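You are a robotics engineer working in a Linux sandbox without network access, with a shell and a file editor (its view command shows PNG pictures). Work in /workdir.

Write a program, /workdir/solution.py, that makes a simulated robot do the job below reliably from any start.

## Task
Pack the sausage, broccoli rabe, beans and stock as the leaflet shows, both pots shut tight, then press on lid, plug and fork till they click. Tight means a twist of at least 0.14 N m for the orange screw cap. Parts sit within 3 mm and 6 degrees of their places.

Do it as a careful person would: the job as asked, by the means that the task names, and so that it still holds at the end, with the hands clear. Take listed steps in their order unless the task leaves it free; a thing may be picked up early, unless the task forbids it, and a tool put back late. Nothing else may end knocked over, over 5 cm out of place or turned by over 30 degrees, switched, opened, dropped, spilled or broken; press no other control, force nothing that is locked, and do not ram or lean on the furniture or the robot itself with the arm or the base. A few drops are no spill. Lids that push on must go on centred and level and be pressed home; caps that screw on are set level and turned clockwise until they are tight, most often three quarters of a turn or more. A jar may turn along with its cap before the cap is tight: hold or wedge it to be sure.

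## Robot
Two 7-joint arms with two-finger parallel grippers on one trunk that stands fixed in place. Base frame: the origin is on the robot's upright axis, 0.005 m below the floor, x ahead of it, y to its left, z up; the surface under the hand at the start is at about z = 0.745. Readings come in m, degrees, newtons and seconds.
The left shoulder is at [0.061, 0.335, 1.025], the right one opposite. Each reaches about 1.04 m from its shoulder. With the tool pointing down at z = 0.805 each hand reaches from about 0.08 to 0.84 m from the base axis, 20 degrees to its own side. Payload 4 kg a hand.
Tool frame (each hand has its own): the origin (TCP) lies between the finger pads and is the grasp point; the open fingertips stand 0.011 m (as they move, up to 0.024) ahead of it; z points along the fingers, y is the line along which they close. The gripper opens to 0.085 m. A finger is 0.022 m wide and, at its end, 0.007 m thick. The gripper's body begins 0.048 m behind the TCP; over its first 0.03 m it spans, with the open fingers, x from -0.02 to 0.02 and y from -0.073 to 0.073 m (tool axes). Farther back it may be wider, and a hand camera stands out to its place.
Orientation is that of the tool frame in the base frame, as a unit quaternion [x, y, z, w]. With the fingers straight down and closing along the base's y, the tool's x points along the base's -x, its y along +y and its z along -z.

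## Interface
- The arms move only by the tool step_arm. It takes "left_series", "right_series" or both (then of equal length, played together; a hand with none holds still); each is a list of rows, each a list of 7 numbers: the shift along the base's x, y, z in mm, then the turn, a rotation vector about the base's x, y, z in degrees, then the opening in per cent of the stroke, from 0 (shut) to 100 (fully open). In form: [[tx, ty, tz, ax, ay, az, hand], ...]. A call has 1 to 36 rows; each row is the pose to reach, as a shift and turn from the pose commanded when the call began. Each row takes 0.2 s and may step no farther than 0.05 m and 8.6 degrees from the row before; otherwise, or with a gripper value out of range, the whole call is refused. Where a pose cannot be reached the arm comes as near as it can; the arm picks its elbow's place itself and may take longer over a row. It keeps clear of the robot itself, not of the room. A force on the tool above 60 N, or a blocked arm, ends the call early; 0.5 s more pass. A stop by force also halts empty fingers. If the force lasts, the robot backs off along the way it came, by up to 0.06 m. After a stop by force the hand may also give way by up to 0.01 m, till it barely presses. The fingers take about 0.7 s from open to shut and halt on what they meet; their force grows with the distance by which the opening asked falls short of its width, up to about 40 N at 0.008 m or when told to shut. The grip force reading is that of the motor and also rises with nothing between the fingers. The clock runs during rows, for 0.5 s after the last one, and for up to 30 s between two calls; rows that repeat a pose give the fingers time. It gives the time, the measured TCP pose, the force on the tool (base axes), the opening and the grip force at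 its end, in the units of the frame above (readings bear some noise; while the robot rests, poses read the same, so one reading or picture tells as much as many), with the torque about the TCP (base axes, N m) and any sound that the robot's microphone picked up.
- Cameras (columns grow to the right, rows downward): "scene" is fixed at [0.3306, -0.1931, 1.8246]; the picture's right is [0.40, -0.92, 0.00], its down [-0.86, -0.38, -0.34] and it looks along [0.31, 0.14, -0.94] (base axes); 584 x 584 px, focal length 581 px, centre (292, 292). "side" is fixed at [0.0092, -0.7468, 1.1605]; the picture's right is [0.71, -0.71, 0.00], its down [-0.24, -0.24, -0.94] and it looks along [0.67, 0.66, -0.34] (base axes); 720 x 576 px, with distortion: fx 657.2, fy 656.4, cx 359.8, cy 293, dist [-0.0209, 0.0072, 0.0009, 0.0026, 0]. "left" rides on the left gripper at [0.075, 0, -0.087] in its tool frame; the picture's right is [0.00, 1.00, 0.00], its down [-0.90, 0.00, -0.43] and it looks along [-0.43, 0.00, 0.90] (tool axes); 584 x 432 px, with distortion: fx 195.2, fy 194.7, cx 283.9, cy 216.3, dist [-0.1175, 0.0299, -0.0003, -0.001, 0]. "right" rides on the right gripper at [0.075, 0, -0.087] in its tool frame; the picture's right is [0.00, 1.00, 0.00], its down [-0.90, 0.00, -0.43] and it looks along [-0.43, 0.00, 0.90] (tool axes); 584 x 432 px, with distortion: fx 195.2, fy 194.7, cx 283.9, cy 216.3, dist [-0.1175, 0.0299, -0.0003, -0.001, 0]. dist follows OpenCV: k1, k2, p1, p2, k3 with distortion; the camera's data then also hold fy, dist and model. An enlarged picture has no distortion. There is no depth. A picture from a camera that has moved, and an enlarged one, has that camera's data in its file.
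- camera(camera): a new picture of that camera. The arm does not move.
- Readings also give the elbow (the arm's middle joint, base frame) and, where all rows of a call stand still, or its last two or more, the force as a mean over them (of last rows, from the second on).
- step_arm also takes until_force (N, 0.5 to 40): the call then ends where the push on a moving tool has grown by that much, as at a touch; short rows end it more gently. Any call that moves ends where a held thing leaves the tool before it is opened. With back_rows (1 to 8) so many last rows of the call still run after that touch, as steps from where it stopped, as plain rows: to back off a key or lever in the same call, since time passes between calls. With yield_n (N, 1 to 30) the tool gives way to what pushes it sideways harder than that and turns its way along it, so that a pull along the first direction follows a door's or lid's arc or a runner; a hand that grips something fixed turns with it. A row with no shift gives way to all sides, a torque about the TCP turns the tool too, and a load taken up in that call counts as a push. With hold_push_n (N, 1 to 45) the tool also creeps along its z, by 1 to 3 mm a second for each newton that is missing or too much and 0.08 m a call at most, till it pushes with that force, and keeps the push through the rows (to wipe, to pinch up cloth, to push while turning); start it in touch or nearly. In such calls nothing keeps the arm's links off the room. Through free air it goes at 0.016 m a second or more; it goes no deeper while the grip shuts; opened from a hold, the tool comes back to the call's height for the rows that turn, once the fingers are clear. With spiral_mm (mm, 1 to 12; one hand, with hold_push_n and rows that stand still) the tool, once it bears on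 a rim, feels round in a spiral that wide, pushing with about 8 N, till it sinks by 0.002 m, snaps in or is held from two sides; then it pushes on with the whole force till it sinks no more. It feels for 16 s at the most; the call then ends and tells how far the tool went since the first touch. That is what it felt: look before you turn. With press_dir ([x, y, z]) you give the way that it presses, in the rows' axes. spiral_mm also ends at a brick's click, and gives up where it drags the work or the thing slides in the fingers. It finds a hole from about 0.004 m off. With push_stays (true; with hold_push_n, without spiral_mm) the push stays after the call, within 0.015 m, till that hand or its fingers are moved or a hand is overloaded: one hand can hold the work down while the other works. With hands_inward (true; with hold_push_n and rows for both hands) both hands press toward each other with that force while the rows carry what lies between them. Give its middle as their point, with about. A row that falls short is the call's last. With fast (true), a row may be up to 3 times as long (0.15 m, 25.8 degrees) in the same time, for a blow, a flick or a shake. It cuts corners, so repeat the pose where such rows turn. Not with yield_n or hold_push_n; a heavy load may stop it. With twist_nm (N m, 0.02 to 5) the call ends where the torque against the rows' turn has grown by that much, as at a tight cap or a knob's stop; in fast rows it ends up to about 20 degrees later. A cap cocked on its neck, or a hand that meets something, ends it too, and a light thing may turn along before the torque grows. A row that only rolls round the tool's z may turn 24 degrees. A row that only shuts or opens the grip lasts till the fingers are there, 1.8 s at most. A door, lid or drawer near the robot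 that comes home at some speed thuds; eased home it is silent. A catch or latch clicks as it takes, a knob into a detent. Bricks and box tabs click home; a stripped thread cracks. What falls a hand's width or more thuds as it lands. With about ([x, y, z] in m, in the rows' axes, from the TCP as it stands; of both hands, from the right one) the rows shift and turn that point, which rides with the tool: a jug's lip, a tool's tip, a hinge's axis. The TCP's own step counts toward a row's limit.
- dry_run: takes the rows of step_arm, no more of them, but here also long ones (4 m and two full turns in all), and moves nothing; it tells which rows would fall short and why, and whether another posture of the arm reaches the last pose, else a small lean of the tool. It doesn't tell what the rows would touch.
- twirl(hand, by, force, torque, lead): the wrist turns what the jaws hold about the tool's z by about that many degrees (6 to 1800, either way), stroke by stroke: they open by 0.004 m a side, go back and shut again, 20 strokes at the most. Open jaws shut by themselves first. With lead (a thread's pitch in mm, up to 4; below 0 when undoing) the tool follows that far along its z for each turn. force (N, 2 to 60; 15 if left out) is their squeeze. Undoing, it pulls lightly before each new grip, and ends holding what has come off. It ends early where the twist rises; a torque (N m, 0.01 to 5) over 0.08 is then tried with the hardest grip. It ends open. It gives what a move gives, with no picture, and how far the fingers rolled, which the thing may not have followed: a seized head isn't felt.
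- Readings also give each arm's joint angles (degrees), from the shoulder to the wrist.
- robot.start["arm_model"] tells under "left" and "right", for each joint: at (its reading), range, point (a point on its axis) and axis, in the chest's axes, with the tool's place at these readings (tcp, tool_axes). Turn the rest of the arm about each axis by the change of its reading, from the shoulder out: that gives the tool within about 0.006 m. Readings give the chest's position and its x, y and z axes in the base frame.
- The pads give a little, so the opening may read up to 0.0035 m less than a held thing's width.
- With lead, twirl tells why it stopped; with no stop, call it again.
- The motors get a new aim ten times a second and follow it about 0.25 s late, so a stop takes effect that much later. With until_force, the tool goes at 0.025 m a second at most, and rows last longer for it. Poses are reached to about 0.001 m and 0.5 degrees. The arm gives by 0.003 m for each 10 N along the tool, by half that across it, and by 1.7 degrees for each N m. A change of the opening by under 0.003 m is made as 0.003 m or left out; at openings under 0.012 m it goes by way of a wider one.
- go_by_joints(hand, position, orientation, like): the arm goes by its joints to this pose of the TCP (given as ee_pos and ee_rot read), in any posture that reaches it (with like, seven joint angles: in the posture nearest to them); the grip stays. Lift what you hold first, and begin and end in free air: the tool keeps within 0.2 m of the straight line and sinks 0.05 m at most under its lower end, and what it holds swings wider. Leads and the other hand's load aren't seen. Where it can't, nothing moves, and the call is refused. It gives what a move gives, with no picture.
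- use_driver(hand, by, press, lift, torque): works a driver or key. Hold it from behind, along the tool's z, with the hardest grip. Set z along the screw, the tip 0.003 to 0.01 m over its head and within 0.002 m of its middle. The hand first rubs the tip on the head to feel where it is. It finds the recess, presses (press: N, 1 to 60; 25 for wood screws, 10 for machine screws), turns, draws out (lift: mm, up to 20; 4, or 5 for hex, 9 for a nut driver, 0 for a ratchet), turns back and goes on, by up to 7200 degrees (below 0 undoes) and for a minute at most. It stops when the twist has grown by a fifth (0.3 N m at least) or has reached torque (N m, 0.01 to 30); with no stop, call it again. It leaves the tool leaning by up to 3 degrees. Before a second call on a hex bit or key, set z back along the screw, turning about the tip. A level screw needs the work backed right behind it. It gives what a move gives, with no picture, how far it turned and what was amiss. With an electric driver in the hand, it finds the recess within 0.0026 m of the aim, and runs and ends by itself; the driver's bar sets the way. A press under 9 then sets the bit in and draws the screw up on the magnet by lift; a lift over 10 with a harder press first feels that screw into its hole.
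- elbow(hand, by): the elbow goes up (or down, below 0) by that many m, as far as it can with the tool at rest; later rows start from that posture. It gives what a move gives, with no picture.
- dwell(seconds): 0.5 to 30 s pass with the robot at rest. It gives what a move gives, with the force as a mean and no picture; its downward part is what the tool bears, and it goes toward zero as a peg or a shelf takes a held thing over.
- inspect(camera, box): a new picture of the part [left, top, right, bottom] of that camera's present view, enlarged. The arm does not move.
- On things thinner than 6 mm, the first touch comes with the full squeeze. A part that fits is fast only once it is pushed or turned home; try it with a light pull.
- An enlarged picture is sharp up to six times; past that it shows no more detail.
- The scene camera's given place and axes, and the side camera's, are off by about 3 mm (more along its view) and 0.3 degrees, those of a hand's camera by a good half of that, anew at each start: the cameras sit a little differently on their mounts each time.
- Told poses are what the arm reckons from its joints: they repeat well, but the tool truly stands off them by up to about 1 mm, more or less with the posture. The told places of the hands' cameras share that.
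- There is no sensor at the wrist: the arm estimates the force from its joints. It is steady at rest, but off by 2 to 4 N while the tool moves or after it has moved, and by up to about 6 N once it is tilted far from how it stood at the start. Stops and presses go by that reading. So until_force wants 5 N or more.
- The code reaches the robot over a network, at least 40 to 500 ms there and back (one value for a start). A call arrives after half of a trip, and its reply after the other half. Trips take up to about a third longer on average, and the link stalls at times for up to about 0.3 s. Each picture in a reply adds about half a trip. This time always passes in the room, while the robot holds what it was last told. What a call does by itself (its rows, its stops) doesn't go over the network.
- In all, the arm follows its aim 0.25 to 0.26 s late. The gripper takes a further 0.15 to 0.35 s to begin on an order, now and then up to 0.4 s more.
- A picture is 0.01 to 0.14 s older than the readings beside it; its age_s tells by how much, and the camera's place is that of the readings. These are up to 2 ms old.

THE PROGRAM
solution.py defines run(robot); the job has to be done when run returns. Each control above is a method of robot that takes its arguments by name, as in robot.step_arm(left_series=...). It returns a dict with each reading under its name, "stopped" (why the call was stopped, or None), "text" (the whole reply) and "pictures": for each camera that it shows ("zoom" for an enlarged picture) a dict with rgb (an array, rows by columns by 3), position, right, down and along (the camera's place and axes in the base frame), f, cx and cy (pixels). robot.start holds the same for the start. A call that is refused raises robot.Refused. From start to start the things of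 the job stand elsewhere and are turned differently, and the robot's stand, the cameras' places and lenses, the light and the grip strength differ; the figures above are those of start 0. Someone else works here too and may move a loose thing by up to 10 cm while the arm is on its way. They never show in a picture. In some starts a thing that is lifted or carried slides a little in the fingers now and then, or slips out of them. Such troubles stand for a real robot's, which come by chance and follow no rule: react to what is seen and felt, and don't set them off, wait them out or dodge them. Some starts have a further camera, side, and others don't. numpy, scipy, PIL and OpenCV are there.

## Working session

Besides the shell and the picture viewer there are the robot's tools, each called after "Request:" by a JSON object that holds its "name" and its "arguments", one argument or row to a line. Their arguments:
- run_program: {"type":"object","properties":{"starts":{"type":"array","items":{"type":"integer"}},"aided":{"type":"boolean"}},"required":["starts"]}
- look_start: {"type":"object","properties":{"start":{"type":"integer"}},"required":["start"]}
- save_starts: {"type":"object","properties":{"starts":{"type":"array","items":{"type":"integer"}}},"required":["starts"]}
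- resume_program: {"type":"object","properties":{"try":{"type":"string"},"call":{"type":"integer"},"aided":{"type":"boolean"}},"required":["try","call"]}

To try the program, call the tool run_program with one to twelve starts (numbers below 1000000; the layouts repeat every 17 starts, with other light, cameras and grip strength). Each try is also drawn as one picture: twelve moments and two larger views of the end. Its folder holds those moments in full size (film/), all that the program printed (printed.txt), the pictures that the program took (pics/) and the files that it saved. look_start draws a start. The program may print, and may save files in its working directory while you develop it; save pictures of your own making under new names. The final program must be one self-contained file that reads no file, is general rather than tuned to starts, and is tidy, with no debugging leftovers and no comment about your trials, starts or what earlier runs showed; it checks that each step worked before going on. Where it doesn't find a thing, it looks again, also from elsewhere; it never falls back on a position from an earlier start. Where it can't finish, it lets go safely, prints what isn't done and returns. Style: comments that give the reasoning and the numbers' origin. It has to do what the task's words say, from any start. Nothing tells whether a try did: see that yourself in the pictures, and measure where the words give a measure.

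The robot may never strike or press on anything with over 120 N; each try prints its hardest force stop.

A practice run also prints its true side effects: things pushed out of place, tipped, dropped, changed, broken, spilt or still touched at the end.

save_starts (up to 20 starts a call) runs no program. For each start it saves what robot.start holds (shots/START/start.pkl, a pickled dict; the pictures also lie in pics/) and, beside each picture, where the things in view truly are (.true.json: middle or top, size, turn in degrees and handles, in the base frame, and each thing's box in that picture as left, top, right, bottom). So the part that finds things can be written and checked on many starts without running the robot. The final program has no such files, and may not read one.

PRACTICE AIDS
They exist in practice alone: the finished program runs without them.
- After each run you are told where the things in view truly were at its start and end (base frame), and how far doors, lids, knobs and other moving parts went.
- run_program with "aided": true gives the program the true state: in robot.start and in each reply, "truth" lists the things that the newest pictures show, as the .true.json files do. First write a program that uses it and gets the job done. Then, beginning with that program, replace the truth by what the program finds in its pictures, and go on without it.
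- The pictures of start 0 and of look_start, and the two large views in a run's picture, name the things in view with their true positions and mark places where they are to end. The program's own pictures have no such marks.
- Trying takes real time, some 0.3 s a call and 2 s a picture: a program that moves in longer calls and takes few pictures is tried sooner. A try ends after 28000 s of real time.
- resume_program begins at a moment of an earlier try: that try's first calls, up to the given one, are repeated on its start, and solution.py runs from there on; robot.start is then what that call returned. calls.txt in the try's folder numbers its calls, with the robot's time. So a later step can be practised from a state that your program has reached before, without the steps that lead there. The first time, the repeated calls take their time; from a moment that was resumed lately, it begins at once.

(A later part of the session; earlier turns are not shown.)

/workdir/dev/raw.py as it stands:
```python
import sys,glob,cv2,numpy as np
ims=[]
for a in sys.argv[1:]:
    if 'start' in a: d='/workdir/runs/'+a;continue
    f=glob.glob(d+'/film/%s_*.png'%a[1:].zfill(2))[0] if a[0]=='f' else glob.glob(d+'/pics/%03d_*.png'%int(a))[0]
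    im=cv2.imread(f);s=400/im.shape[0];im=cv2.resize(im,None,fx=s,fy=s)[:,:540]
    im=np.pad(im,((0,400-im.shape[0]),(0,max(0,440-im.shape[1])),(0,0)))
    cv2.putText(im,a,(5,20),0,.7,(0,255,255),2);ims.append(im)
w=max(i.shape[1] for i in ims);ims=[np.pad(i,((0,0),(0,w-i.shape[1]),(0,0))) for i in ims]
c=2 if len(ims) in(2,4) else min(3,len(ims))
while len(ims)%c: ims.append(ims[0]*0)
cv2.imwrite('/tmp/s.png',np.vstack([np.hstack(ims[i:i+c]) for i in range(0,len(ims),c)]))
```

Request:
{"name": "run_program", "arguments": {
  "starts": [363,364,365,366,367,368,369,370,371,372,373,374]
}}

```text
start 363: the program ran to its end; ended at 1034 s after 546 calls; force stops 0; side effects: none; picture: runs/052_start363/film.png
truly, at the start (base frame, m): supper box middle [0.573, 0.218, 0.763], turned -70.0 degrees; divider middle [0.37, 0.197, 0.763], turned 15.0 degrees; divider middle [0.408, 0.207, 0.763], turned 15.0 degrees; browned sausage middle [0.518, -0.197, 0.747], turned 125.0 degrees; broccoli rabe bundle middle [0.488, -0.121, 0.749], turned 151.0 degrees; browned sausage middle [0.58, -0.108, 0.759], turned -118.0 degrees; broccoli rabe bundle middle [0.388, -0.079, 0.749], turned 11.0 degrees; browned sausage middle [0.766, -0.066, 0.747], turned -103.0 degrees; broccoli rabe bundle middle [0.615, -0.195, 0.761], turned 19.0 degrees; white bean pot middle [0.448, 0.076, 0.753], turned 174.0 degrees; chicken stock pot middle [0.386, 0.003, 0.757], turned -76.0 degrees; green pot lid middle [0.375, -0.161, 0.742], turned 60.0 degrees; orange screw cap middle [0.476, -0.22, 0.742], turned -78.0 degrees; box lid middle [0.45, 0.481, 0.752], turned 18.0 degrees; vent plug middle [0.286, 0.243, 0.744], turned 115.0 degrees; travel fork middle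 [0.272, 0.409, 0.741], turned 105.0 degrees
truly, at the end (base frame, m): supper box middle [0.574, 0.217, 0.763], turned -70.0 degrees; divider middle [0.593, 0.167, 0.762], turned 110.0 degrees; divider middle [0.569, 0.231, 0.762], turned 110.0 degrees; browned sausage middle [0.601, 0.3, 0.751], turned 110.0 degrees; broccoli rabe bundle middle [0.53, 0.181, 0.753], turned 170.0 degrees; browned sausage middle [0.551, 0.281, 0.751], turned -71.0 degrees; broccoli rabe bundle middle [0.581, 0.199, 0.753], turned 30.0 degrees; browned sausage middle [0.5, 0.265, 0.751], turned -71.0 degrees; broccoli rabe bundle middle [0.632, 0.217, 0.753], turned 40.0 degrees; white bean pot middle [0.641, 0.147, 0.757], turned 160.0 degrees; chicken stock pot middle [0.564, 0.119, 0.761], turned -143.0 degrees; green pot lid middle [0.641, 0.147, 0.772], turned 69.0 degrees; orange screw cap middle [0.564, 0.119, 0.78], turned 130.0 degrees; box lid middle [0.574, 0.217, 0.8], turned -70.0 degrees; vent plug middle [0.593, 0.298, 0.801], turned 120.0 degrees; travel fork middle [0.529, 0.19, 0.801], turned -70.0 degrees
Setback: something is in the way of the fingers at the sausage
Setback: the green lid is not where it was seen

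start 364: the program ran to its end; ended at 994 s after 560 calls; force stops 0; side effects: none; picture: runs/052_start364/film.png
truly, at the start (base frame, m): supper box middle [0.664, 0.083, 0.766], turned -96.0 degrees; divider middle [0.471, 0.076, 0.766], turned 9.0 degrees; divider middle [0.511, 0.082, 0.766], turned 9.0 degrees; browned sausage middle [0.552, -0.162, 0.763], turned 79.0 degrees; broccoli rabe bundle middle [0.657, -0.23, 0.764], turned 72.0 degrees; browned sausage middle [0.64, -0.13, 0.763], turned -163.0 degrees; broccoli rabe bundle middle [0.367, -0.281, 0.752], turned 30.0 degrees; browned sausage middle [0.723, -0.223, 0.763], turned 82.0 degrees; broccoli rabe bundle middle [0.789, -0.261, 0.752], turned 177.0 degrees; white bean pot middle [0.472, -0.07, 0.756], turned 2.0 degrees; chicken stock pot middle [0.391, -0.157, 0.76], turned -109.0 degrees; green pot lid middle [0.472, -0.162, 0.746], turned -96.0 degrees; orange screw cap middle [0.393, -0.324, 0.746], turned -138.0 degrees; box lid middle [0.658, 0.323, 0.755], turned -6.0 degrees; vent plug middle [0.404, 0.013, 0.748], turned 159.0 degrees; travel fork middle [0.566, 0.466, 0.745], turned 1.0 degrees
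truly, at the end (base frame, m): supper box middle [0.663, 0.081, 0.766], turned -96.0 degrees; divider middle [0.658, 0.028, 0.765], turned 84.0 degrees; divider middle [0.665, 0.095, 0.765], turned 84.0 degrees; browned sausage middle [0.669, 0.15, 0.755], turned 84.0 degrees; broccoli rabe bundle middle [0.608, 0.068, 0.756], turned 95.0 degrees; browned sausage middle [0.616, 0.156, 0.755], turned -96.0 degrees; broccoli rabe bundle middle [0.66, 0.061, 0.756], turned 39.0 degrees; browned sausage middle [0.725, 0.144, 0.755], turned 84.0 degrees; broccoli rabe bundle middle [0.715, 0.056, 0.756], turned -143.0 degrees; white bean pot middle [0.693, -0.012, 0.76], turned 23.0 degrees; chicken stock pot middle [0.611, -0.004, 0.764], turned 168.0 degrees; green pot lid middle [0.693, -0.012, 0.776], turned -57.0 degrees; orange screw cap middle [0.611, -0.004, 0.783], turned 122.0 degrees; box lid middle [0.663, 0.081, 0.803], turned -96.0 degrees; vent plug middle [0.715, 0.145, 0.805], turned 178.0 degrees; travel fork middle [0.61, 0.076, 0.805], turned -96.0 degrees

start 365: the program ran to its end; ended at 770 s after 452 calls; force stops 0; side effects: none; picture: runs/052_start365/film.png
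truly, at the start (base frame, m): supper box middle [0.6, -0.017, 0.762], turned -94.0 degrees; divider middle [0.416, 0.028, 0.762], turned 3.0 degrees; divider middle [0.456, 0.03, 0.762], turned 3.0 degrees; browned sausage middle [0.672, -0.262, 0.759], turned -96.0 degrees; broccoli rabe bundle middle [0.468, -0.26, 0.748], turned -99.0 degrees; browned sausage middle [0.598, -0.25, 0.759], turned -73.0 degrees; broccoli rabe bundle middle [0.753, -0.361, 0.748], turned -121.0 degrees; browned sausage middle [0.352, -0.261, 0.747], turned 70.0 degrees; broccoli rabe bundle middle [0.652, -0.356, 0.76], turned 22.0 degrees; white bean pot middle [0.434, -0.135, 0.752], turned -34.0 degrees; chicken stock pot middle [0.349, 0.041, 0.756], turned 7.0 degrees; green pot lid middle [0.439, -0.37, 0.742], turned -132.0 degrees; orange screw cap middle [0.349, -0.387, 0.742], turned 47.0 degrees; box lid middle [0.638, 0.294, 0.751], turned 8.0 degrees; vent plug middle [0.492, 0.142, 0.744], turned 5.0 degrees; travel fork middle [0.422, 0.275, 0.741], turned -94.0 degrees
truly, at the end (base frame, m): supper box middle [0.599, -0.017, 0.762], turned -94.0 degrees; divider middle [0.601, -0.002, 0.761], turned 86.0 degrees; divider middle [0.596, -0.069, 0.761], turned -94.0 degrees; browned sausage middle [0.658, 0.051, 0.751], turned -94.0 degrees; broccoli rabe bundle middle [0.543, -0.031, 0.752], turned -71.0 degrees; browned sausage middle [0.549, 0.057, 0.751], turned 86.0 degrees; broccoli rabe bundle middle [0.652, -0.039, 0.752], turned -77.0 degrees; browned sausage middle [0.603, 0.053, 0.751], turned 86.0 degrees; broccoli rabe bundle middle [0.599, -0.034, 0.752], turned 60.0 degrees; white bean pot middle [0.633, -0.108, 0.756], turned -9.0 degrees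; chicken stock pot middle [0.551, -0.104, 0.76], turned -122.0 degrees; green pot lid middle [0.633, -0.108, 0.772], turned -65.0 degrees; orange screw cap middle [0.551, -0.104, 0.779], turned -58.0 degrees; box lid middle [0.599, -0.017, 0.8], turned -94.0 degrees; vent plug middle [0.648, 0.05, 0.801], turned 3.0 degrees; travel fork middle [0.546, -0.023, 0.801], turned -94.0 degrees

start 366: the program ran to its end; ended at 894 s after 533 calls; force stops 0; side effects: none; picture: runs/052_start366/film.png
truly, at the start (base frame, m): supper box middle [0.579, 0.136, 0.771], turned -85.0 degrees; divider middle [0.36, 0.184, 0.771], turned 1.0 degrees; divider middle [0.4, 0.184, 0.771], turned 1.0 degrees; browned sausage middle [0.499, -0.127, 0.768], turned -117.0 degrees; broccoli rabe bundle middle [0.371, -0.101, 0.757], turned 158.0 degrees; browned sausage middle [0.599, -0.264, 0.763], turned -91.0 degrees; broccoli rabe bundle middle [0.412, -0.258, 0.757], turned 111.0 degrees; browned sausage middle [0.746, -0.191, 0.756], turned 59.0 degrees; broccoli rabe bundle middle [0.677, -0.054, 0.769], turned -66.0 degrees; white bean pot middle [0.421, 0.041, 0.761], turned 4.0 degrees; chicken stock pot middle [0.323, 0.022, 0.765], turned -16.0 degrees; green pot lid middle [0.396, -0.144, 0.751], turned 146.0 degrees; orange screw cap middle [0.354, -0.048, 0.751], turned 139.0 degrees; box lid middle [0.542, 0.4, 0.76], turned 8.0 degrees; vent plug middle [0.313, 0.152, 0.753], turned 24.0 degrees; travel fork middle [0.338, 0.416, 0.75], turned -76.0 degrees
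truly, at the end (base frame, m): supper box middle [0.579, 0.135, 0.771], turned -84.0 degrees; divider middle [0.585, 0.082, 0.77], turned 95.0 degrees; divider middle [0.578, 0.15, 0.77], turned 96.0 degrees; browned sausage middle [0.572, 0.203, 0.76], turned -85.0 degrees; broccoli rabe bundle middle [0.581, 0.116, 0.761], turned 178.0 degrees; browned sausage middle [0.519, 0.2, 0.76], turned -85.0 degrees; broccoli rabe bundle middle [0.527, 0.112, 0.761], turned 143.0 degrees; browned sausage middle [0.628, 0.21, 0.76], turned 96.0 degrees; broccoli rabe bundle middle [0.636, 0.121, 0.761], turned -76.0 degrees; white bean pot middle [0.628, 0.05, 0.765], turned -11.0 degrees; chicken stock pot middle [0.547, 0.041, 0.769], turned -122.0 degrees; green pot lid middle [0.628, 0.05, 0.781], turned 152.0 degrees; orange screw cap middle [0.547, 0.041, 0.788], turned -42.0 degrees; box lid middle [0.579, 0.135, 0.809], turned -84.0 degrees; vent plug middle [0.617, 0.209, 0.81], turned 46.0 degrees; travel fork middle [0.528, 0.12, 0.81], turned -84.0 degrees
Setback: the sausage has been moved
Not done: the orange cap may not be tight

start 367: the program ran to its end; ended at 1159 s after 632 calls; force stops 0; side effects: none; picture: runs/052_start367/film.png
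truly, at the start (base frame, m): supper box middle [0.772, 0.005, 0.765], turned 86.0 degrees; divider middle [0.568, 0.111, 0.765], turned -23.0 degrees; divider middle [0.604, 0.096, 0.765], turned -23.0 degrees; browned sausage middle [0.477, -0.151, 0.75], turned -122.0 degrees; broccoli rabe bundle middle [0.618, -0.28, 0.763], turned 156.0 degrees; browned sausage middle [0.695, -0.229, 0.762], turned -105.0 degrees; broccoli rabe bundle middle [0.727, -0.331, 0.763], turned 43.0 degrees; browned sausage middle [0.788, -0.247, 0.762], turned 71.0 degrees; broccoli rabe bundle middle [0.746, -0.403, 0.756], turned 69.0 degrees; white bean pot middle [0.577, -0.063, 0.755], turned -153.0 degrees; chicken stock pot middle [0.458, -0.258, 0.759], turned 64.0 degrees; green pot lid middle [0.5, -0.018, 0.745], turned 68.0 degrees; orange screw cap middle [0.549, -0.233, 0.745], turned -102.0 degrees; box lid middle [0.87, 0.272, 0.754], turned -14.0 degrees; vent plug middle [0.495, 0.07, 0.747], turned -127.0 degrees; travel fork middle [0.663, 0.333, 0.744], turned 147.0 degrees
truly, at the end (base frame, m): supper box middle [0.752, -0.009, 0.765], turned 108.0 degrees; divider middle [0.757, -0.023, 0.764], turned -72.0 degrees; divider middle [0.736, 0.041, 0.764], turned 108.0 degrees; browned sausage middle [0.723, -0.092, 0.754], turned -72.0 degrees; broccoli rabe bundle middle [0.695, -0.007, 0.755], turned -140.0 degrees; browned sausage middle [0.775, -0.075, 0.754], turned -72.0 degrees; broccoli rabe bundle middle [0.746, 0.008, 0.755], turned 122.0 degrees; browned sausage middle [0.827, -0.058, 0.754], turned -72.0 degrees; broccoli rabe bundle middle [0.798, 0.024, 0.755], turned 112.0 degrees; white bean pot middle [0.687, 0.062, 0.759], turned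 -154.0 degrees; chicken stock pot middle [0.763, 0.088, 0.763], turned -81.0 degrees; green pot lid middle [0.687, 0.062, 0.775], turned 62.0 degrees; orange screw cap middle [0.763, 0.088, 0.782], turned 20.0 degrees; box lid middle [0.752, -0.009, 0.802], turned 108.0 degrees; vent plug middle [0.731, -0.089, 0.804], turned -150.0 degrees; travel fork middle [0.798, 0.017, 0.804], turned 108.0 degrees
Setback: the stock pot has been moved

start 368: the program ran to its end; ended at 774 s after 290 calls; force stops 0; side effects: none; picture: runs/052_start368/film.png
truly, at the start (base frame, m): supper box middle [0.677, 0.146, 0.76], turned -80.0 degrees; divider middle [0.479, 0.139, 0.76], turned -9.0 degrees; divider middle [0.518, 0.133, 0.76], turned -9.0 degrees; browned sausage middle [0.698, -0.083, 0.757], turned -96.0 degrees; broccoli rabe bundle middle [0.593, -0.247, 0.746], turned -152.0 degrees; browned sausage middle [0.556, -0.097, 0.745], turned -148.0 degrees; broccoli rabe bundle middle [0.677, -0.18, 0.758], turned -66.0 degrees; browned sausage middle [0.878, -0.149, 0.745], turned 74.0 degrees; broccoli rabe bundle middle [0.505, -0.256, 0.746], turned 100.0 degrees; white bean pot middle [0.512, -0.03, 0.75], turned 20.0 degrees; chicken stock pot middle [0.461, -0.121, 0.754], turned 124.0 degrees; green pot lid middle [0.547, -0.158, 0.74], turned -82.0 degrees; orange screw cap middle [0.554, -0.236, 0.74], turned -81.0 degrees; box lid middle [0.616, 0.438, 0.749], turned -70.0 degrees; vent plug middle [0.424, 0.078, 0.742], turned -34.0 degrees; travel fork middle [0.411, 0.437, 0.739], turned -84.0 degrees
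truly, at the end (base frame, m): supper box middle [0.677, 0.146, 0.76], turned -80.0 degrees; divider middle [0.687, 0.093, 0.759], turned 100.0 degrees; divider middle [0.675, 0.16, 0.759], turned 100.0 degrees; browned sausage middle [0.611, 0.204, 0.749], turned -80.0 degrees; broccoli rabe bundle middle [0.593, -0.247, 0.746], turned -152.0 degrees; browned sausage middle [0.665, 0.213, 0.749], turned 101.0 degrees; broccoli rabe bundle middle [0.677, -0.18, 0.758], turned -66.0 degrees; browned sausage middle [0.868, -0.131, 0.745], turned 88.0 degrees; broccoli rabe bundle middle [0.505, -0.256, 0.746], turned 100.0 degrees; white bean pot middle [0.512, -0.03, 0.75], turned 20.0 degrees; chicken stock pot middle [0.461, -0.121, 0.754], turned 124.0 degrees; green pot lid middle [0.547, -0.158, 0.74], turned -82.0 degrees; orange screw cap middle [0.554, -0.236, 0.74], turned -81.0 degrees; box lid middle [0.616, 0.438, 0.749], turned -70.0 degrees; vent plug middle [0.424, 0.078, 0.742], turned -34.0 degrees; travel fork middle [0.411, 0.437, 0.739], turned -84.0 degrees
Setback: the right arm was stopped: stopped in row 10 (right hand): the held thing left the tool; the commanded pose is now the measured one
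Not done (the sausage is stuck): sausage, broccoli rabe, broccoli rabe, broccoli rabe, bean pot, stock pot, green lid, orange cap, box lid, plug, fork

start 369: the program ran to its end; ended at 1134 s after 542 calls; force stops 0; side effects: none; picture: runs/052_start369/film.png
truly, at the start (base frame, m): supper box middle [0.614, 0.155, 0.758], turned -79.0 degrees; divider middle [0.419, 0.167, 0.758], turned 1.0 degrees; divider middle [0.459, 0.167, 0.758], turned 1.0 degrees; browned sausage middle [0.405, -0.19, 0.743], turned -85.0 degrees; broccoli rabe bundle middle [0.465, -0.255, 0.744], turned -178.0 degrees; browned sausage middle [0.732, -0.039, 0.743], turned -83.0 degrees; broccoli rabe bundle middle [0.652, -0.224, 0.756], turned 25.0 degrees; browned sausage middle [0.578, -0.017, 0.743], turned -167.0 degrees; broccoli rabe bundle middle [0.797, -0.185, 0.744], turned -125.0 degrees; white bean pot middle [0.465, -0.042, 0.748], turned 155.0 degrees; chicken stock pot middle [0.369, 0.03, 0.752], turned 81.0 degrees; green pot lid middle [0.446, -0.167, 0.738], turned -72.0 degrees; orange screw cap middle [0.385, -0.087, 0.738], turned 21.0 degrees; box lid middle [0.552, 0.441, 0.747], turned -2.0 degrees; vent plug middle [0.347, 0.214, 0.74], turned 151.0 degrees; travel fork middle [0.358, 0.445, 0.737], turned -80.0 degrees
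truly, at the end (base frame, m): supper box middle [0.613, 0.154, 0.758], turned -79.0 degrees; divider middle [0.624, 0.101, 0.757], turned 101.0 degrees; divider middle [0.611, 0.168, 0.757], turned 101.0 degrees; browned sausage middle [0.6, 0.223, 0.747], turned -79.0 degrees; broccoli rabe bundle middle [0.563, 0.125, 0.748], turned -140.0 degrees; browned sausage middle [0.655, 0.233, 0.747], turned -79.0 degrees; broccoli rabe bundle middle [0.618, 0.135, 0.748], turned 84.0 degrees; browned sausage middle [0.548, 0.212, 0.747], turned -79.0 degrees; broccoli rabe bundle middle [0.669, 0.146, 0.748], turned -51.0 degrees; white bean pot middle [0.669, 0.073, 0.752], turned 153.0 degrees; chicken stock pot middle [0.588, 0.058, 0.756], turned 3.0 degrees; green pot lid middle [0.669, 0.073, 0.768], turned -74.0 degrees; orange screw cap middle [0.588, 0.058, 0.775], turned -143.0 degrees; box lid middle [0.613, 0.153, 0.797], turned -80.0 degrees; vent plug middle [0.645, 0.23, 0.798], turned 171.0 degrees; travel fork middle [0.564, 0.134, 0.798], turned -79.0 degrees
Setback: the right arm was stopped: stopped in row 18 (right hand): the held thing left the tool; the commanded pose is now the measured one

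start 370: the program ran to its end; ended at 1156 s after 655 calls; force stops 0; side effects: none; picture: runs/052_start370/film.png
truly, at the start (base frame, m): supper box middle [0.725, 0.134, 0.764], turned -79.0 degrees; divider middle [0.538, 0.122, 0.764], turned 13.0 degrees; divider middle [0.577, 0.131, 0.764], turned 13.0 degrees; browned sausage middle [0.643, -0.294, 0.755], turned 29.0 degrees; broccoli rabe bundle middle [0.547, -0.314, 0.75], turned -139.0 degrees; browned sausage middle [0.807, -0.281, 0.755], turned 113.0 degrees; broccoli rabe bundle middle [0.81, -0.192, 0.762], turned 102.0 degrees; browned sausage middle [0.622, -0.093, 0.758], turned -142.0 degrees; broccoli rabe bundle middle [0.898, -0.124, 0.75], turned -57.0 degrees; white bean pot middle [0.502, -0.012, 0.754], turned 51.0 degrees; chicken stock pot middle [0.525, -0.101, 0.758], turned 72.0 degrees; green pot lid middle [0.553, -0.196, 0.743], turned -161.0 degrees; orange screw cap middle [0.584, -0.005, 0.743], turned 14.0 degrees; box lid middle [0.637, 0.356, 0.753], turned 11.0 degrees; vent plug middle [0.454, 0.418, 0.745], turned 30.0 degrees; travel fork middle [0.553, 0.499, 0.742], turned -157.0 degrees
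truly, at the end (base frame, m): supper box middle [0.726, 0.133, 0.764], turned -79.0 degrees; divider middle [0.737, 0.081, 0.763], turned 101.0 degrees; divider middle [0.724, 0.148, 0.763], turned 101.0 degrees; browned sausage middle [0.659, 0.192, 0.752], turned -79.0 degrees; broccoli rabe bundle middle [0.729, 0.114, 0.754], turned -145.0 degrees; browned sausage middle [0.767, 0.212, 0.752], turned 101.0 degrees; broccoli rabe bundle middle [0.782, 0.125, 0.754], turned 155.0 degrees; browned sausage middle [0.712, 0.201, 0.752], turned 101.0 degrees; broccoli rabe bundle middle [0.678, 0.103, 0.754], turned -79.0 degrees; white bean pot middle [0.783, 0.053, 0.758], turned 45.0 degrees; chicken stock pot middle [0.701, 0.037, 0.762], turned -11.0 degrees; green pot lid middle [0.783, 0.053, 0.773], turned -171.0 degrees; orange screw cap middle [0.701, 0.037, 0.781], turned -163.0 degrees; box lid middle [0.726, 0.133, 0.801], turned -79.0 degrees; vent plug middle [0.757, 0.21, 0.802], turned 11.0 degrees; travel fork middle [0.677, 0.113, 0.802], turned -79.0 degrees
Setback: the left arm was stopped: stopped in row 11 (left hand): the held thing left the tool; the commanded pose is now the measured one
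Setback: the right arm was stopped: stopped in row 19 (right hand): the held thing left the tool; the commanded pose is now the measured one
Setback: the sausage has been moved

start 371: the program ran to its end; ended at 854 s after 492 calls; force stops 0; side effects: none; picture: runs/052_start371/film.png
truly, at the start (base frame, m): supper box middle [0.741, -0.134, 0.777], turned -115.0 degrees; divider middle [0.563, -0.035, 0.777], turned -13.0 degrees; divider middle [0.602, -0.044, 0.777], turned -13.0 degrees; browned sausage middle [0.784, -0.409, 0.769], turned -14.0 degrees; broccoli rabe bundle middle [0.517, -0.426, 0.763], turned -146.0 degrees; browned sausage middle [0.515, -0.332, 0.761], turned 124.0 degrees; broccoli rabe bundle middle [0.413, -0.46, 0.763], turned 112.0 degrees; browned sausage middle [0.669, -0.49, 0.773], turned 18.0 degrees; broccoli rabe bundle middle [0.792, -0.539, 0.763], turned -44.0 degrees; white bean pot middle [0.544, -0.208, 0.767], turned -17.0 degrees; chicken stock pot middle [0.489, -0.137, 0.771], turned 166.0 degrees; green pot lid middle [0.496, -0.379, 0.756], turned -103.0 degrees; orange screw cap middle [0.413, -0.414, 0.756], turned -57.0 degrees; box lid middle [0.783, 0.149, 0.766], turned -10.0 degrees; vent plug middle [0.516, -0.014, 0.758], turned -17.0 degrees; travel fork middle [0.626, 0.277, 0.755], turned -118.0 degrees
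truly, at the end (base frame, m): supper box middle [0.741, -0.133, 0.777], turned -115.0 degrees; divider middle [0.748, -0.12, 0.776], turned -115.0 degrees; divider middle [0.719, -0.181, 0.776], turned -115.0 degrees; browned sausage middle [0.821, -0.094, 0.765], turned 65.0 degrees; broccoli rabe bundle middle [0.685, -0.127, 0.767], turned -80.0 degrees; browned sausage middle [0.771, -0.07, 0.765], turned -115.0 degrees; broccoli rabe bundle middle [0.733, -0.15, 0.767], turned -170.0 degrees; browned sausage middle [0.723, -0.047, 0.765], turned 64.0 degrees; broccoli rabe bundle middle [0.783, -0.173, 0.767], turned -9.0 degrees; white bean pot middle [0.739, -0.23, 0.771], turned -2.0 degrees; chicken stock pot middle [0.664, -0.196, 0.775], turned 63.0 degrees; green pot lid middle [0.739, -0.23, 0.786], turned -67.0 degrees; orange screw cap middle [0.664, -0.196, 0.793], turned -160.0 degrees; box lid middle [0.741, -0.133, 0.814], turned -115.0 degrees; vent plug middle [0.812, -0.089, 0.815], turned -30.0 degrees; travel fork middle [0.69, -0.12, 0.815], turned -115.0 degrees

start 372: the program ran to its end; ended at 966 s after 546 calls; force stops 0; side effects: none; picture: runs/052_start372/film.png
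truly, at the start (base frame, m): supper box middle [0.65, 0.124, 0.765], turned 81.0 degrees; divider middle [0.435, 0.115, 0.765], turned 22.0 degrees; divider middle [0.472, 0.129, 0.765], turned 22.0 degrees; browned sausage middle [0.508, -0.137, 0.75], turned -89.0 degrees; broccoli rabe bundle middle [0.409, -0.225, 0.751], turned 80.0 degrees; browned sausage middle [0.614, -0.141, 0.762], turned 125.0 degrees; broccoli rabe bundle middle [0.772, -0.262, 0.751], turned 98.0 degrees; browned sausage middle [0.717, -0.094, 0.762], turned -175.0 degrees; broccoli rabe bundle middle [0.727, -0.158, 0.763], turned -149.0 degrees; white bean pot middle [0.463, -0.047, 0.755], turned -80.0 degrees; chicken stock pot middle [0.492, -0.265, 0.759], turned 44.0 degrees; green pot lid middle [0.458, -0.152, 0.745], turned -81.0 degrees; orange screw cap middle [0.39, -0.076, 0.745], turned 78.0 degrees; box lid middle [0.63, 0.429, 0.754], turned -176.0 degrees; vent plug middle [0.467, 0.327, 0.747], turned -173.0 degrees; travel fork middle [0.456, 0.463, 0.744], turned -88.0 degrees
truly, at the end (base frame, m): supper box middle [0.651, 0.123, 0.765], turned 81.0 degrees; divider middle [0.649, 0.108, 0.764], turned 81.0 degrees; divider middle [0.66, 0.175, 0.764], turned 81.0 degrees; browned sausage middle [0.695, 0.046, 0.754], turned -98.0 degrees; broccoli rabe bundle middle [0.6, 0.15, 0.755], turned 82.0 degrees; browned sausage middle [0.64, 0.054, 0.754], turned -99.0 degrees; broccoli rabe bundle middle [0.708, 0.134, 0.755], turned 144.0 degrees; browned sausage middle [0.587, 0.062, 0.754], turned -99.0 degrees; broccoli rabe bundle middle [0.654, 0.142, 0.755], turned -113.0 degrees; white bean pot middle [0.625, 0.217, 0.759], turned -102.0 degrees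; chicken stock pot middle [0.706, 0.204, 0.763], turned -57.0 degrees; green pot lid middle [0.625, 0.217, 0.775], turned -105.0 degrees; orange screw cap middle [0.706, 0.204, 0.782], turned -113.0 degrees; box lid middle [0.651, 0.123, 0.802], turned 81.0 degrees; vent plug middle [0.596, 0.061, 0.804], turned 175.0 degrees; travel fork middle [0.704, 0.125, 0.804], turned 81.0 degrees
Setback: the right arm was stopped: stopped in row 19 (right hand): the held thing left the tool; the commanded pose is now the measured one
Setback: the left arm was stopped: stopped in row 5 (left hand): the held thing left the tool; the commanded pose is now the measured one

start 373: the program ran to its end; ended at 839 s after 502 calls; force stops 0; side effects: none; picture: runs/052_start373/film.png
truly, at the start (base frame, m): supper box middle [0.653, 0.156, 0.776], turned -61.0 degrees; divider middle [0.464, 0.127, 0.776], turned 11.0 degrees; divider middle [0.503, 0.135, 0.776], turned 11.0 degrees; browned sausage middle [0.729, -0.241, 0.761], turned -164.0 degrees; broccoli rabe bundle middle [0.569, -0.151, 0.762], turned 154.0 degrees; browned sausage middle [0.689, -0.049, 0.773], turned 119.0 degrees; broccoli rabe bundle middle [0.676, -0.188, 0.774], turned -96.0 degrees; browned sausage middle [0.774, -0.018, 0.773], turned 162.0 degrees; broccoli rabe bundle middle [0.858, -0.086, 0.762], turned -149.0 degrees; white bean pot middle [0.523, -0.027, 0.766], turned -15.0 degrees; chicken stock pot middle [0.424, 0.058, 0.77], turned 87.0 degrees; green pot lid middle [0.482, -0.167, 0.756], turned 3.0 degrees; orange screw cap middle [0.579, -0.251, 0.756], turned 108.0 degrees; box lid middle [0.569, 0.446, 0.765], turned 17.0 degrees; vent plug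 middle [0.402, 0.204, 0.758], turned -102.0 degrees; travel fork middle [0.347, 0.5, 0.755], turned -71.0 degrees
truly, at the end (base frame, m): supper box middle [0.653, 0.157, 0.776], turned -61.0 degrees; divider middle [0.679, 0.111, 0.775], turned 119.0 degrees; divider middle [0.646, 0.171, 0.775], turned 119.0 degrees; browned sausage middle [0.57, 0.193, 0.765], turned -62.0 degrees; broccoli rabe bundle middle [0.614, 0.115, 0.766], turned -178.0 degrees; browned sausage middle [0.619, 0.218, 0.765], turned 119.0 degrees; broccoli rabe bundle middle [0.662, 0.141, 0.766], turned -21.0 degrees; browned sausage middle [0.668, 0.244, 0.765], turned 119.0 degrees; broccoli rabe bundle middle [0.71, 0.166, 0.766], turned -120.0 degrees; white bean pot middle [0.731, 0.099, 0.77], turned -6.0 degrees; chicken stock pot middle [0.658, 0.059, 0.774], turned 0.0 degrees; green pot lid middle [0.731, 0.099, 0.786], turned 20.0 degrees; orange screw cap middle [0.658, 0.059, 0.793], turned -63.0 degrees; box lid middle [0.653, 0.157, 0.814], turned -61.0 degrees; vent plug middle [0.659, 0.24, 0.815], turned -95.0 degrees; travel fork middle [0.612, 0.123, 0.815], turned -61.0 degrees

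start 374: the program ran to its end; ended at 978 s after 575 calls; force stops 0; side effects: none; picture: runs/052_start374/film.png
truly, at the start (base frame, m): supper box middle [0.692, -0.08, 0.774], turned -100.0 degrees; divider middle [0.549, 0.042, 0.774], turned -12.0 degrees; divider middle [0.588, 0.033, 0.774], turned -12.0 degrees; browned sausage middle [0.506, -0.4, 0.758], turned 122.0 degrees; broccoli rabe bundle middle [0.789, -0.318, 0.763], turned -110.0 degrees; browned sausage middle [0.48, -0.261, 0.758], turned -158.0 degrees; broccoli rabe bundle middle [0.576, -0.307, 0.772], turned -67.0 degrees; browned sausage middle [0.76, -0.256, 0.77], turned 173.0 degrees; broccoli rabe bundle middle [0.764, -0.436, 0.765], turned 152.0 degrees; white bean pot middle [0.534, -0.101, 0.764], turned -109.0 degrees; chicken stock pot middle [0.49, -0.18, 0.768], turned -43.0 degrees; green pot lid middle [0.497, -0.307, 0.753], turned -100.0 degrees; orange screw cap middle [0.45, -0.376, 0.753], turned -98.0 degrees; box lid middle [0.778, 0.177, 0.763], turned -10.0 degrees; vent plug middle [0.489, 0.036, 0.755], turned -122.0 degrees; travel fork middle [0.555, 0.33, 0.752], turned -86.0 degrees
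truly, at the end (base frame, m): supper box middle [0.695, -0.079, 0.774], turned -101.0 degrees; divider middle [0.697, -0.065, 0.773], turned -101.0 degrees; divider middle [0.684, -0.132, 0.773], turned -101.0 degrees; browned sausage middle [0.654, 0.0, 0.762], turned -101.0 degrees; broccoli rabe bundle middle [0.69, -0.098, 0.764], turned -62.0 degrees; browned sausage middle [0.762, -0.018, 0.762], turned -101.0 degrees; broccoli rabe bundle middle [0.637, -0.088, 0.764], turned -72.0 degrees; browned sausage middle [0.707, -0.01, 0.762], turned -101.0 degrees; broccoli rabe bundle middle [0.745, -0.108, 0.764], turned -160.0 degrees; white bean pot middle [0.717, -0.174, 0.768], turned -89.0 degrees; chicken stock pot middle [0.636, -0.16, 0.772], turned -115.0 degrees; green pot lid middle [0.717, -0.174, 0.783], turned -54.0 degrees; orange screw cap middle [0.636, -0.16, 0.791], turned 173.0 degrees; box lid middle [0.695, -0.079, 0.811], turned -101.0 degrees; vent plug middle [0.752, -0.019, 0.812], turned -145.0 degrees; travel fork middle [0.642, -0.079, 0.812], turned -100.0 degrees
Setback: the right arm was stopped: stopped in row 5 (right hand): the held thing left the tool; the commanded pose is now the measured one
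Setback: the right arm was stopped: stopped in row 11 (right hand): the held thing left the tool; the commanded pose is now the measured one
```

```bash
cd /workdir; tail -135 runs/052_start369/calls.txt | awk '{printf "%s:%s:%s ", $1,$2,substr($4,1,2)}' ; echo; ls runs/052_start369/pics | grep png | tail -40 | tr '\n' ' '; sed -n 267,303p src/70_job.py; sed -n 400,537p src/70_job.py; sed -n 585,603p src/70_job.py; sed -n 178,213p src/30_arm.py; grep -n -i "click" src/30_arm.py
```

```text
408:860.0:st 409:861.2:st 410:866.6:st 411:869.4:st 412:871.9:st 413:873.7:st 414:874.8:st 415:876.0:st 416:877.6:st 417:880.2:st 418:882.8:st 419:885.1:st 420:886.9:st 421:888.1:st 422:890.9:st 423:893.1:st 424:895.3:st 425:897.3:st 426:902.0:st 427:902.4:in 428:904.0:st 429:907.7:st 430:908.1:in 431:910.4:st 432:912.4:st 433:913.6:st 434:918.1:st 435:918.6:in 436:919.3:in 437:921.0:st 438:924.6:st 439:926.5:st 440:927.9:st 441:929.1:st 442:931.3:st 443:933.5:st 444:934.0:in 445:934.7:in 446:937.5:st 447:938.8:st 448:940.5:st 449:943.6:st 450:946.5:st 451:947.9:st 452:950.4:st 453:952.6:st 454:955.1:st 455:957.1:st 456:961.3:st 457:961.8:in 458:964.1:st 459:965.5:st 460:969.2:st 461:969.7:in 462:972.0:st 463:974.2:st 464:975.5:st 465:980.8:st 466:981.3:in 467:982.1:in 468:983.6:st 469:988.1:st 470:990.4:st 471:992.2:st 472:993.4:st 473:995.5:st 474:997.6:st 475:998.1:in 476:1000.5:st 477:1001.8:st 478:1003.5:st 479:1006.5:st 480:1009.5:st 481:1011.0:st 482:1013.8:st 483:1016.0:st 484:1018.4:st 485:1020.6:st 486:1024.8:st 487:1025.3:in 488:1027.2:st 489:1028.6:st 490:1032.2:st 491:1032.7:in 492:1035.0:st 493:1037.3:st 494:1038.5:st 495:1042.8:st 496:1043.3:in 497:1044.2:in 498:1045.4:in 499:1046.8:st 500:1051.0:st 501:1053.1:st 502:1054.7:st 503:1055.9:st 504:1057.7:st 505:1060.0:st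 506:1060.4:in 507:1061.3:in 508:1063.5:st 509:1068.3:st 510:1068.7:in 511:1070.6:st 512:1072.0:st 513:1075.6:st 514:1076.0:in 515:1078.3:st 516:1080.8:st 517:1082.0:st 518:1087.2:st 519:1088.8:el 520:1089.3:in 521:1089.9:in 522:1091.4:st 523:1094.4:st 524:1096.4:st 525:1098.0:st 526:1099.2:st 527:1101.2:st 528:1103.4:st 529:1103.8:in 530:1104.5:in 531:1107.2:st 532:1108.5:st 533:1110.2:st 534:1113.0:st 535:1116.0:st 536:1117.4:st 537:1119.9:st 538:1122.1:st 539:1124.5:st 540:1130.4:st 541:1131.7:st 542:1134.2:go 
384_zoom.png 391_zoom.png 392_zoom.png 395_zoom.png 399_zoom.png 404_zoom.png 405_zoom.png 412_zoom.png 413_zoom.png 416_zoom.png 420_zoom.png 425_zoom.png 426_zoom.png 430_zoom.png 438_zoom.png 439_zoom.png 479_zoom.png 482_zoom.png 487_zoom.png 488_zoom.png 497_zoom.png 498_zoom.png 510_zoom.png 514_zoom.png 519_zoom.png 520_zoom.png 529_zoom.png 541_zoom.png 545_zoom.png 551_zoom.png 552_zoom.png 553_zoom.png 561_zoom.png 562_zoom.png 565_zoom.png 569_zoom.png 575_zoom.png 576_zoom.png 585_zoom.png 586_zoom.png     def measure_load(self):
        """Measures how the held thing sits in the fingers; it may have slid, most likely
        straight down. The jaws leave it free only along their pads and about the line between
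        them. As they vouch that it is there, a faint outline will do."""
        arm, thing = self.load
        view = self.look_at(arm, thing.kind, arm.pose @ self.in_hand)
        tool = self.eyes[arm].stood
        guess, pivot = tool @ self.in_hand, 0.05 if thing.kind is BUNDLE else 1.2
        pose, support = fit([view], thing.kind, guess, (1, 0.4, 3, 0.3, pivot, 0.7), 8)
        if support < CLEAR:
            wider = fit([view], thing.kind, guess, (4, 1, 8, 1, 6 * pivot, 3), 16)
            if wider[1] > support + 0.15:
                pose, support = wider
        if support < 0.3 or not arm.holds():
            raise Setback(f"the {thing.kind.name} does not sit in the fingers")
        self.in_hand = inv(tool) @ pose

    def check(self, arm, thing, place):
        """Measures a part that was left in its place, and the box, which may have been nudged.
        The box lid hides the box, but as it was felt to go on, the box is right under it."""
        if thing.kind is not LID:
            self.measure_box(arm)
        goal = self.bench.box.pose @ place.pose
        view = self.look_at(arm, thing.kind, goal, 10)
        doubt = (6, 6, 3, 3, 3, 6) if place.push or place.kind is CAP else (6, 6, 0.7, 0.1, 0.1, 6)
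        if place.kind is DIVIDER:       # the walls hide its ends, and leave them no play
            doubt = (0.3, *doubt[1:])
        for doubt, span in ((doubt, 8), ((12, 12, 8, 0.1, 10, 15), 16)):
            thing.pose, support = fit([view], thing.kind, goal, doubt, span)
            if support > SURE:
                if thing.kind is LID and self.bench.misfit(thing, place) < 2:
                    nudge = between(goal, thing.pose) * [1, 1, 0, 0, 0, 1]
                    self.bench.box.pose = moved(self.bench.box.pose, nudge)
                return
        if not thing.clicked:
            raise self.bench.lose(thing, "does not show in its place")

    def line_up(self, stance, place):
        """Measures box and load from above the place; gives the pose in which to leave it."""
        (arm, thing), bench = self.load, self.bench
        for _ in range(3):
            self.hover(bench.box.pose @ place.pose @ stance)
            self.measure_load()
            before = arm.aim
            if not self.measure_box(arm):
                arm.rise(110)
                if not (self.find_box(self.eyes[arm].look()) or self.find_box(self.scene.look())):
                    break
            goal = bench.box.pose @ place.pose
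            way = bench.stance(arm, thing.kind, Grip(arm.hold, inv(self.in_hand)), goal,
                               bench.others(thing), True, 0)
            stance = inv(goal) @ way[1] if way else stance
            change = between(before, goal @ stance @ inv(self.in_hand))
            if before is arm.aim and norm(change[:2]) < 25 and norm(change[3:]) < 12:
                return goal @ stance
        raise Setback("the box is not where it was seen")

    def seat(self, stance, place):
        """Lowers the load into its place. Where it lands on an edge instead, it is lifted and
        tried again close by: the seats leave only about 1 mm of play. Heights are good to about
        1 mm, so one that is too great still counts if another try ended higher yet."""
        arm, thing = self.load
        clicks, soft, highest = arm.clicks, thing.kind in FOOD, 0
        # A divider that is two thirds down its slots drops the rest, however it has slid.
        proud = 15 if thing.kind is DIVIDER else place.proud
        tries = np.vstack([np.zeros((2, 3)), rings((0.7, 0), count=4),
                           rings((1.3, 0), (2.2, 0), count=6)])
        leave = self.line_up(stance, place)
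        for aside in tries[:3 if soft else None]:
            tool = shift(*-aside) @ leave @ inv(self.in_hand)
            arm.line(arm.within_reach(shift(z=arm.aim[2, 3] - tool[2, 3]) @ tool), rest=0)
            arm.lower(shift(z=0.5 if soft else -3) @ tool, 5 if soft else 14)
            # Pushed or slid off the rim, the box lid may jolt the food out of place.
            if thing.kind is LID and arm.pose[2, 3] - tool[2, 3] > proud:
                leave = self.line_up(stance, place)
                continue
            if place.push and arm.clicks == clicks:
                arm.push(place.push)
            if not arm.holds():
                break
            height = arm.pose[2, 3] - tool[2, 3]
            highest = max(highest, height)
            if arm.clicks > clicks or height < np.clip(highest - 1.5, proud, proud + 0.7):
                arm.line(shift(z=max(arm.pose[2, 3] - arm.aim[2, 3], 0)) @ arm.aim, rest=0)
                return
            arm.rise(4)
            if not aside.any():
                self.measure_load()
        raise Setback(f"the {thing.kind.name} does not go into its place")

    def fingertips_on(self, thing, gap=0, sweep=0, sink=3):
        """An arm and its poses, through a clockwise turn of up to the sweep, that have its
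        fingertips on top of a thing. It leans as little as its reach allows."""
        along = HOLDS[FORK][0].shifts[0] if thing.kind is FORK else 0
        top = shift(*apply(thing.pose, [along, 0, thing.kind.height]))
        others, ways = self.bench.others(thing), []
        for arm, pitch in itertools.product(self.arms, (0, -10, -20, -30, -40)):
            poses = np.array([top @ turn(z=arm.polar(top)[0] + twist) @ turn(y=pitch) @ DOWN
                              @ shift(PAD_HALF if pitch else 0, 0, -tip_ahead(gap))
                              for twist in range(140, -141, -7)])
            free = [ok and self.bench.room(shift(z=-sink) @ pose, gap, others) > 0.5
                    for ok, pose in zip(arm.reaches(poses, 20), poses)]
            for first in np.flatnonzero(free):
                run = poses[first:first + [*free[first:first + sweep // 7 + 1], 0].index(0)]
                swing = arm.twist(run[len(run) // 2]) - (0 if sweep else arm.twist(arm.aim))
                if len(run) > sweep // 25:
                    ways.append((abs(pitch) - len(run) + abs(swing) / 60
                                 + 5 * (apart(arm.aim, top) > 100), arm, run))
        if not ways:
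            raise Setback(f"the fingertips can't get on top of the {thing.kind.name}")
        return min(ways, key=lambda way: way[0])[1:]

    def touch(self, arm, pose):
        """Brings the fingertips down on a top; gives how much higher it is than the pose."""
        if arm.lower(shift(z=-12) @ pose, 17):
            raise Setback("the fingertips found nothing to press on")
        return arm.pose[2, 3] - pose[2, 3]

    def press_home(self, arm, pose, thing):
        """Presses on top of a part with the shut fingers, harder each time, till it clicks.
        Push fits take up to 45 N, more than a part can be pushed by its sides."""
        arm.jaws(0)
        self.go(arm, shift(z=12) @ pose)
        clicks = arm.clicks
        for force in (32, 44, 54, 58):
            self.touch(arm, pose)
            arm.press(force)
            arm.rise(3)
            if arm.clicks > clicks:
                break
        proud = self.touch(arm, pose)
        arm.rise(HOVER)
        arm.jaws(60)
        # It may have clicked before, as it slipped from the fingers.
        if arm.clicks == clicks and (proud > 1.2 or not any(hand.clicks for hand in self.arms)):
            if thing.kind is FORK and not thing.corrections:
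                thing.kind = INVERTED[FORK]     # it looks the same so, but its clips don't take it
            thing.odd = thing.jammed = True
            raise Setback(f"the {thing.kind.name} has not clicked")

    def tighten(self, arm, poses):
        """Screws the cap down with the fingertips on its top: beside it there is no room to go
        round. Their push also holds the pot on the box's floor, by 0.006 N m for each newton,
        so 42 N let the cap be tightened to well over 0.14 N m before the pot turns along.
        The thread is 450 degrees long; a light push does for most of it. True if the cap has
        sunk, as it does by over 3 mm when it runs on its thread, and the twist was felt."""
        def stroke(force, poses, **guard):
            """Gives how far the fingers turned, and whether the twist stopped them."""
            heights.append(heights[-1] + self.touch(arm, shift(z=heights[-1]) @ poses[0]))
            # Over 33 mm from its aim, the arm takes itself for blocked.
            push = between(arm.aim, arm.loaded(force))[:3]
            pushed = shift(*push * min(1, 33 / norm(push))) @ shift(z=heights[-1]) @ poses
            lifted = shift(z=heights[-1] + 6) @ poses
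            arm.line(pushed[0], step=8)
            stop = "" if arm.follow(pushed[1:], **guard) else arm.reading["text"]
            arm.line(shift(z=lifted[0, 2, 3] - arm.pose[2, 3]) @ arm.pose, step=10, rest=0)
            reached = np.abs(arm.twist(lifted) - arm.twist(arm.aim)).argmin()
            arm.line(lifted[reached], rest=0)
            arm.follow(lifted[reached::-1])
            return 7 * reached, "torque grew" in stop

        heights = [3.0]
        arm.jaws(ON_CAP)
        self.go(arm, shift(z=11) @ poses[0])
        for _ in np.arange(CAP_START, 445, 7 * (len(poses) - 1)):
            stroke(12, poses)
        felt = any(stroke(42, poses, twist_nm=TIGHT)[1] for _ in range(3))
        # The twist is read roughly. It rises over the thread's last 30 degrees, so the cap is
        # turned by that much more; 10 degrees of each stroke only wind up the arm and the pads.
        further = itertools.accumulate(stroke(42, poses[:8])[0] - 10 for _ in range(5))
        felt &= any(angle > 35 for angle in further)
        arm.rise(HOVER)
        arm.jaws(60)
        return felt and (heights[1] - heights[-1] > 2 or heights[-1] < 1)

    def fasten(self, thing, place):
        """Screws or presses home a part that sits in its place, and ticks the place off."""
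        if thing.kind is CAP or place.push and not thing.clicked:
            thing.pose = levelled(thing.pose)
            thing.pose[2, 3] = (self.bench.box.pose @ place.pose)[2, 3]     # touch tells the rest
            arm, poses = self.fingertips_on(thing, *(ON_CAP, 150) * (thing.kind is CAP))
            if apart(arm.aim, poses[0]) > 100:      # a hand that was away looks first
                self.go(arm, arm.within_reach(shift(z=HOVER) @ poses[len(poses) // 2]))
                return self.check(arm, thing, place)
            if thing.kind is CAP:
                if not self.tighten(arm, poses):
                    self.flaws[place] = "may not be tight"
            else:
                self.press_home(arm, poses[0], thing)
        self.bench.things.remove(thing)
        self.bench.packed.append(place)
        for arm in self.arms:
            arm.clicks = 0

    def loaded(self, force):
        """The aim that makes the tool, now just touching, push down with about that force.
        The arm gives by 1 mm for each newton at 870 mm from the shoulder and less nearer in. It
        also gives outward; aiming a third as far inward keeps the box from sliding."""
        azimuth, radius = self.polar(self.aim)[:2]
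        depth = force * radius / 870
        return shift(*apply(turn(z=azimuth), [-0.33 * depth, 0, -depth])) @ self.aim

    def push(self, force):
        """Pushes what the jaws hold down, then eases off where it has got to."""
        start = self.aim
        self.line(self.loaded(force), step=4)
        self.line(shift(z=min(self.pose[2, 3] - start[2, 3], 0)) @ start, step=8)

    def press(self, force):
        """One push, too short for the arm to take itself for blocked, and back to a bare touch."""
        start, way = self.aim, between(self.aim, self.loaded(force))
        shares = (0.15, 0.35, 0.55, 0.8, 1, 1, 0.6, 0.3, 0.1, 0)
        if not self.follow([moved(start, way * share) for share in shares]):
            self.line(start)

    def jaws(self, gap):
        """Sets the opening and waits for the fingers, which may begin up to 0.75 s late."""
        gap = min(gap, STROKE)
        if abs(gap - self.opening) < 0.1:
            return
        self.opening = gap
        self.follow([self.aim] * 3)
        for _ in range(4):
            before = self.gap
            if abs(before - gap) < 1 and self.read("gripper_force") < 3:
                break
            self.follow([self.aim])
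            if abs(self.gap - before) < 0.4:
                break

59:        self.clicks = 0         # heard during its moves since the last part was ticked off
129:            self.clicks += bool(re.search("^heard.*(snap|click)", text, re.MULTILINE))
```

```bash
cd /workdir/dev && python raw.py 052_start369 519 520 529 552 561 585
```

```text
(no output)
```

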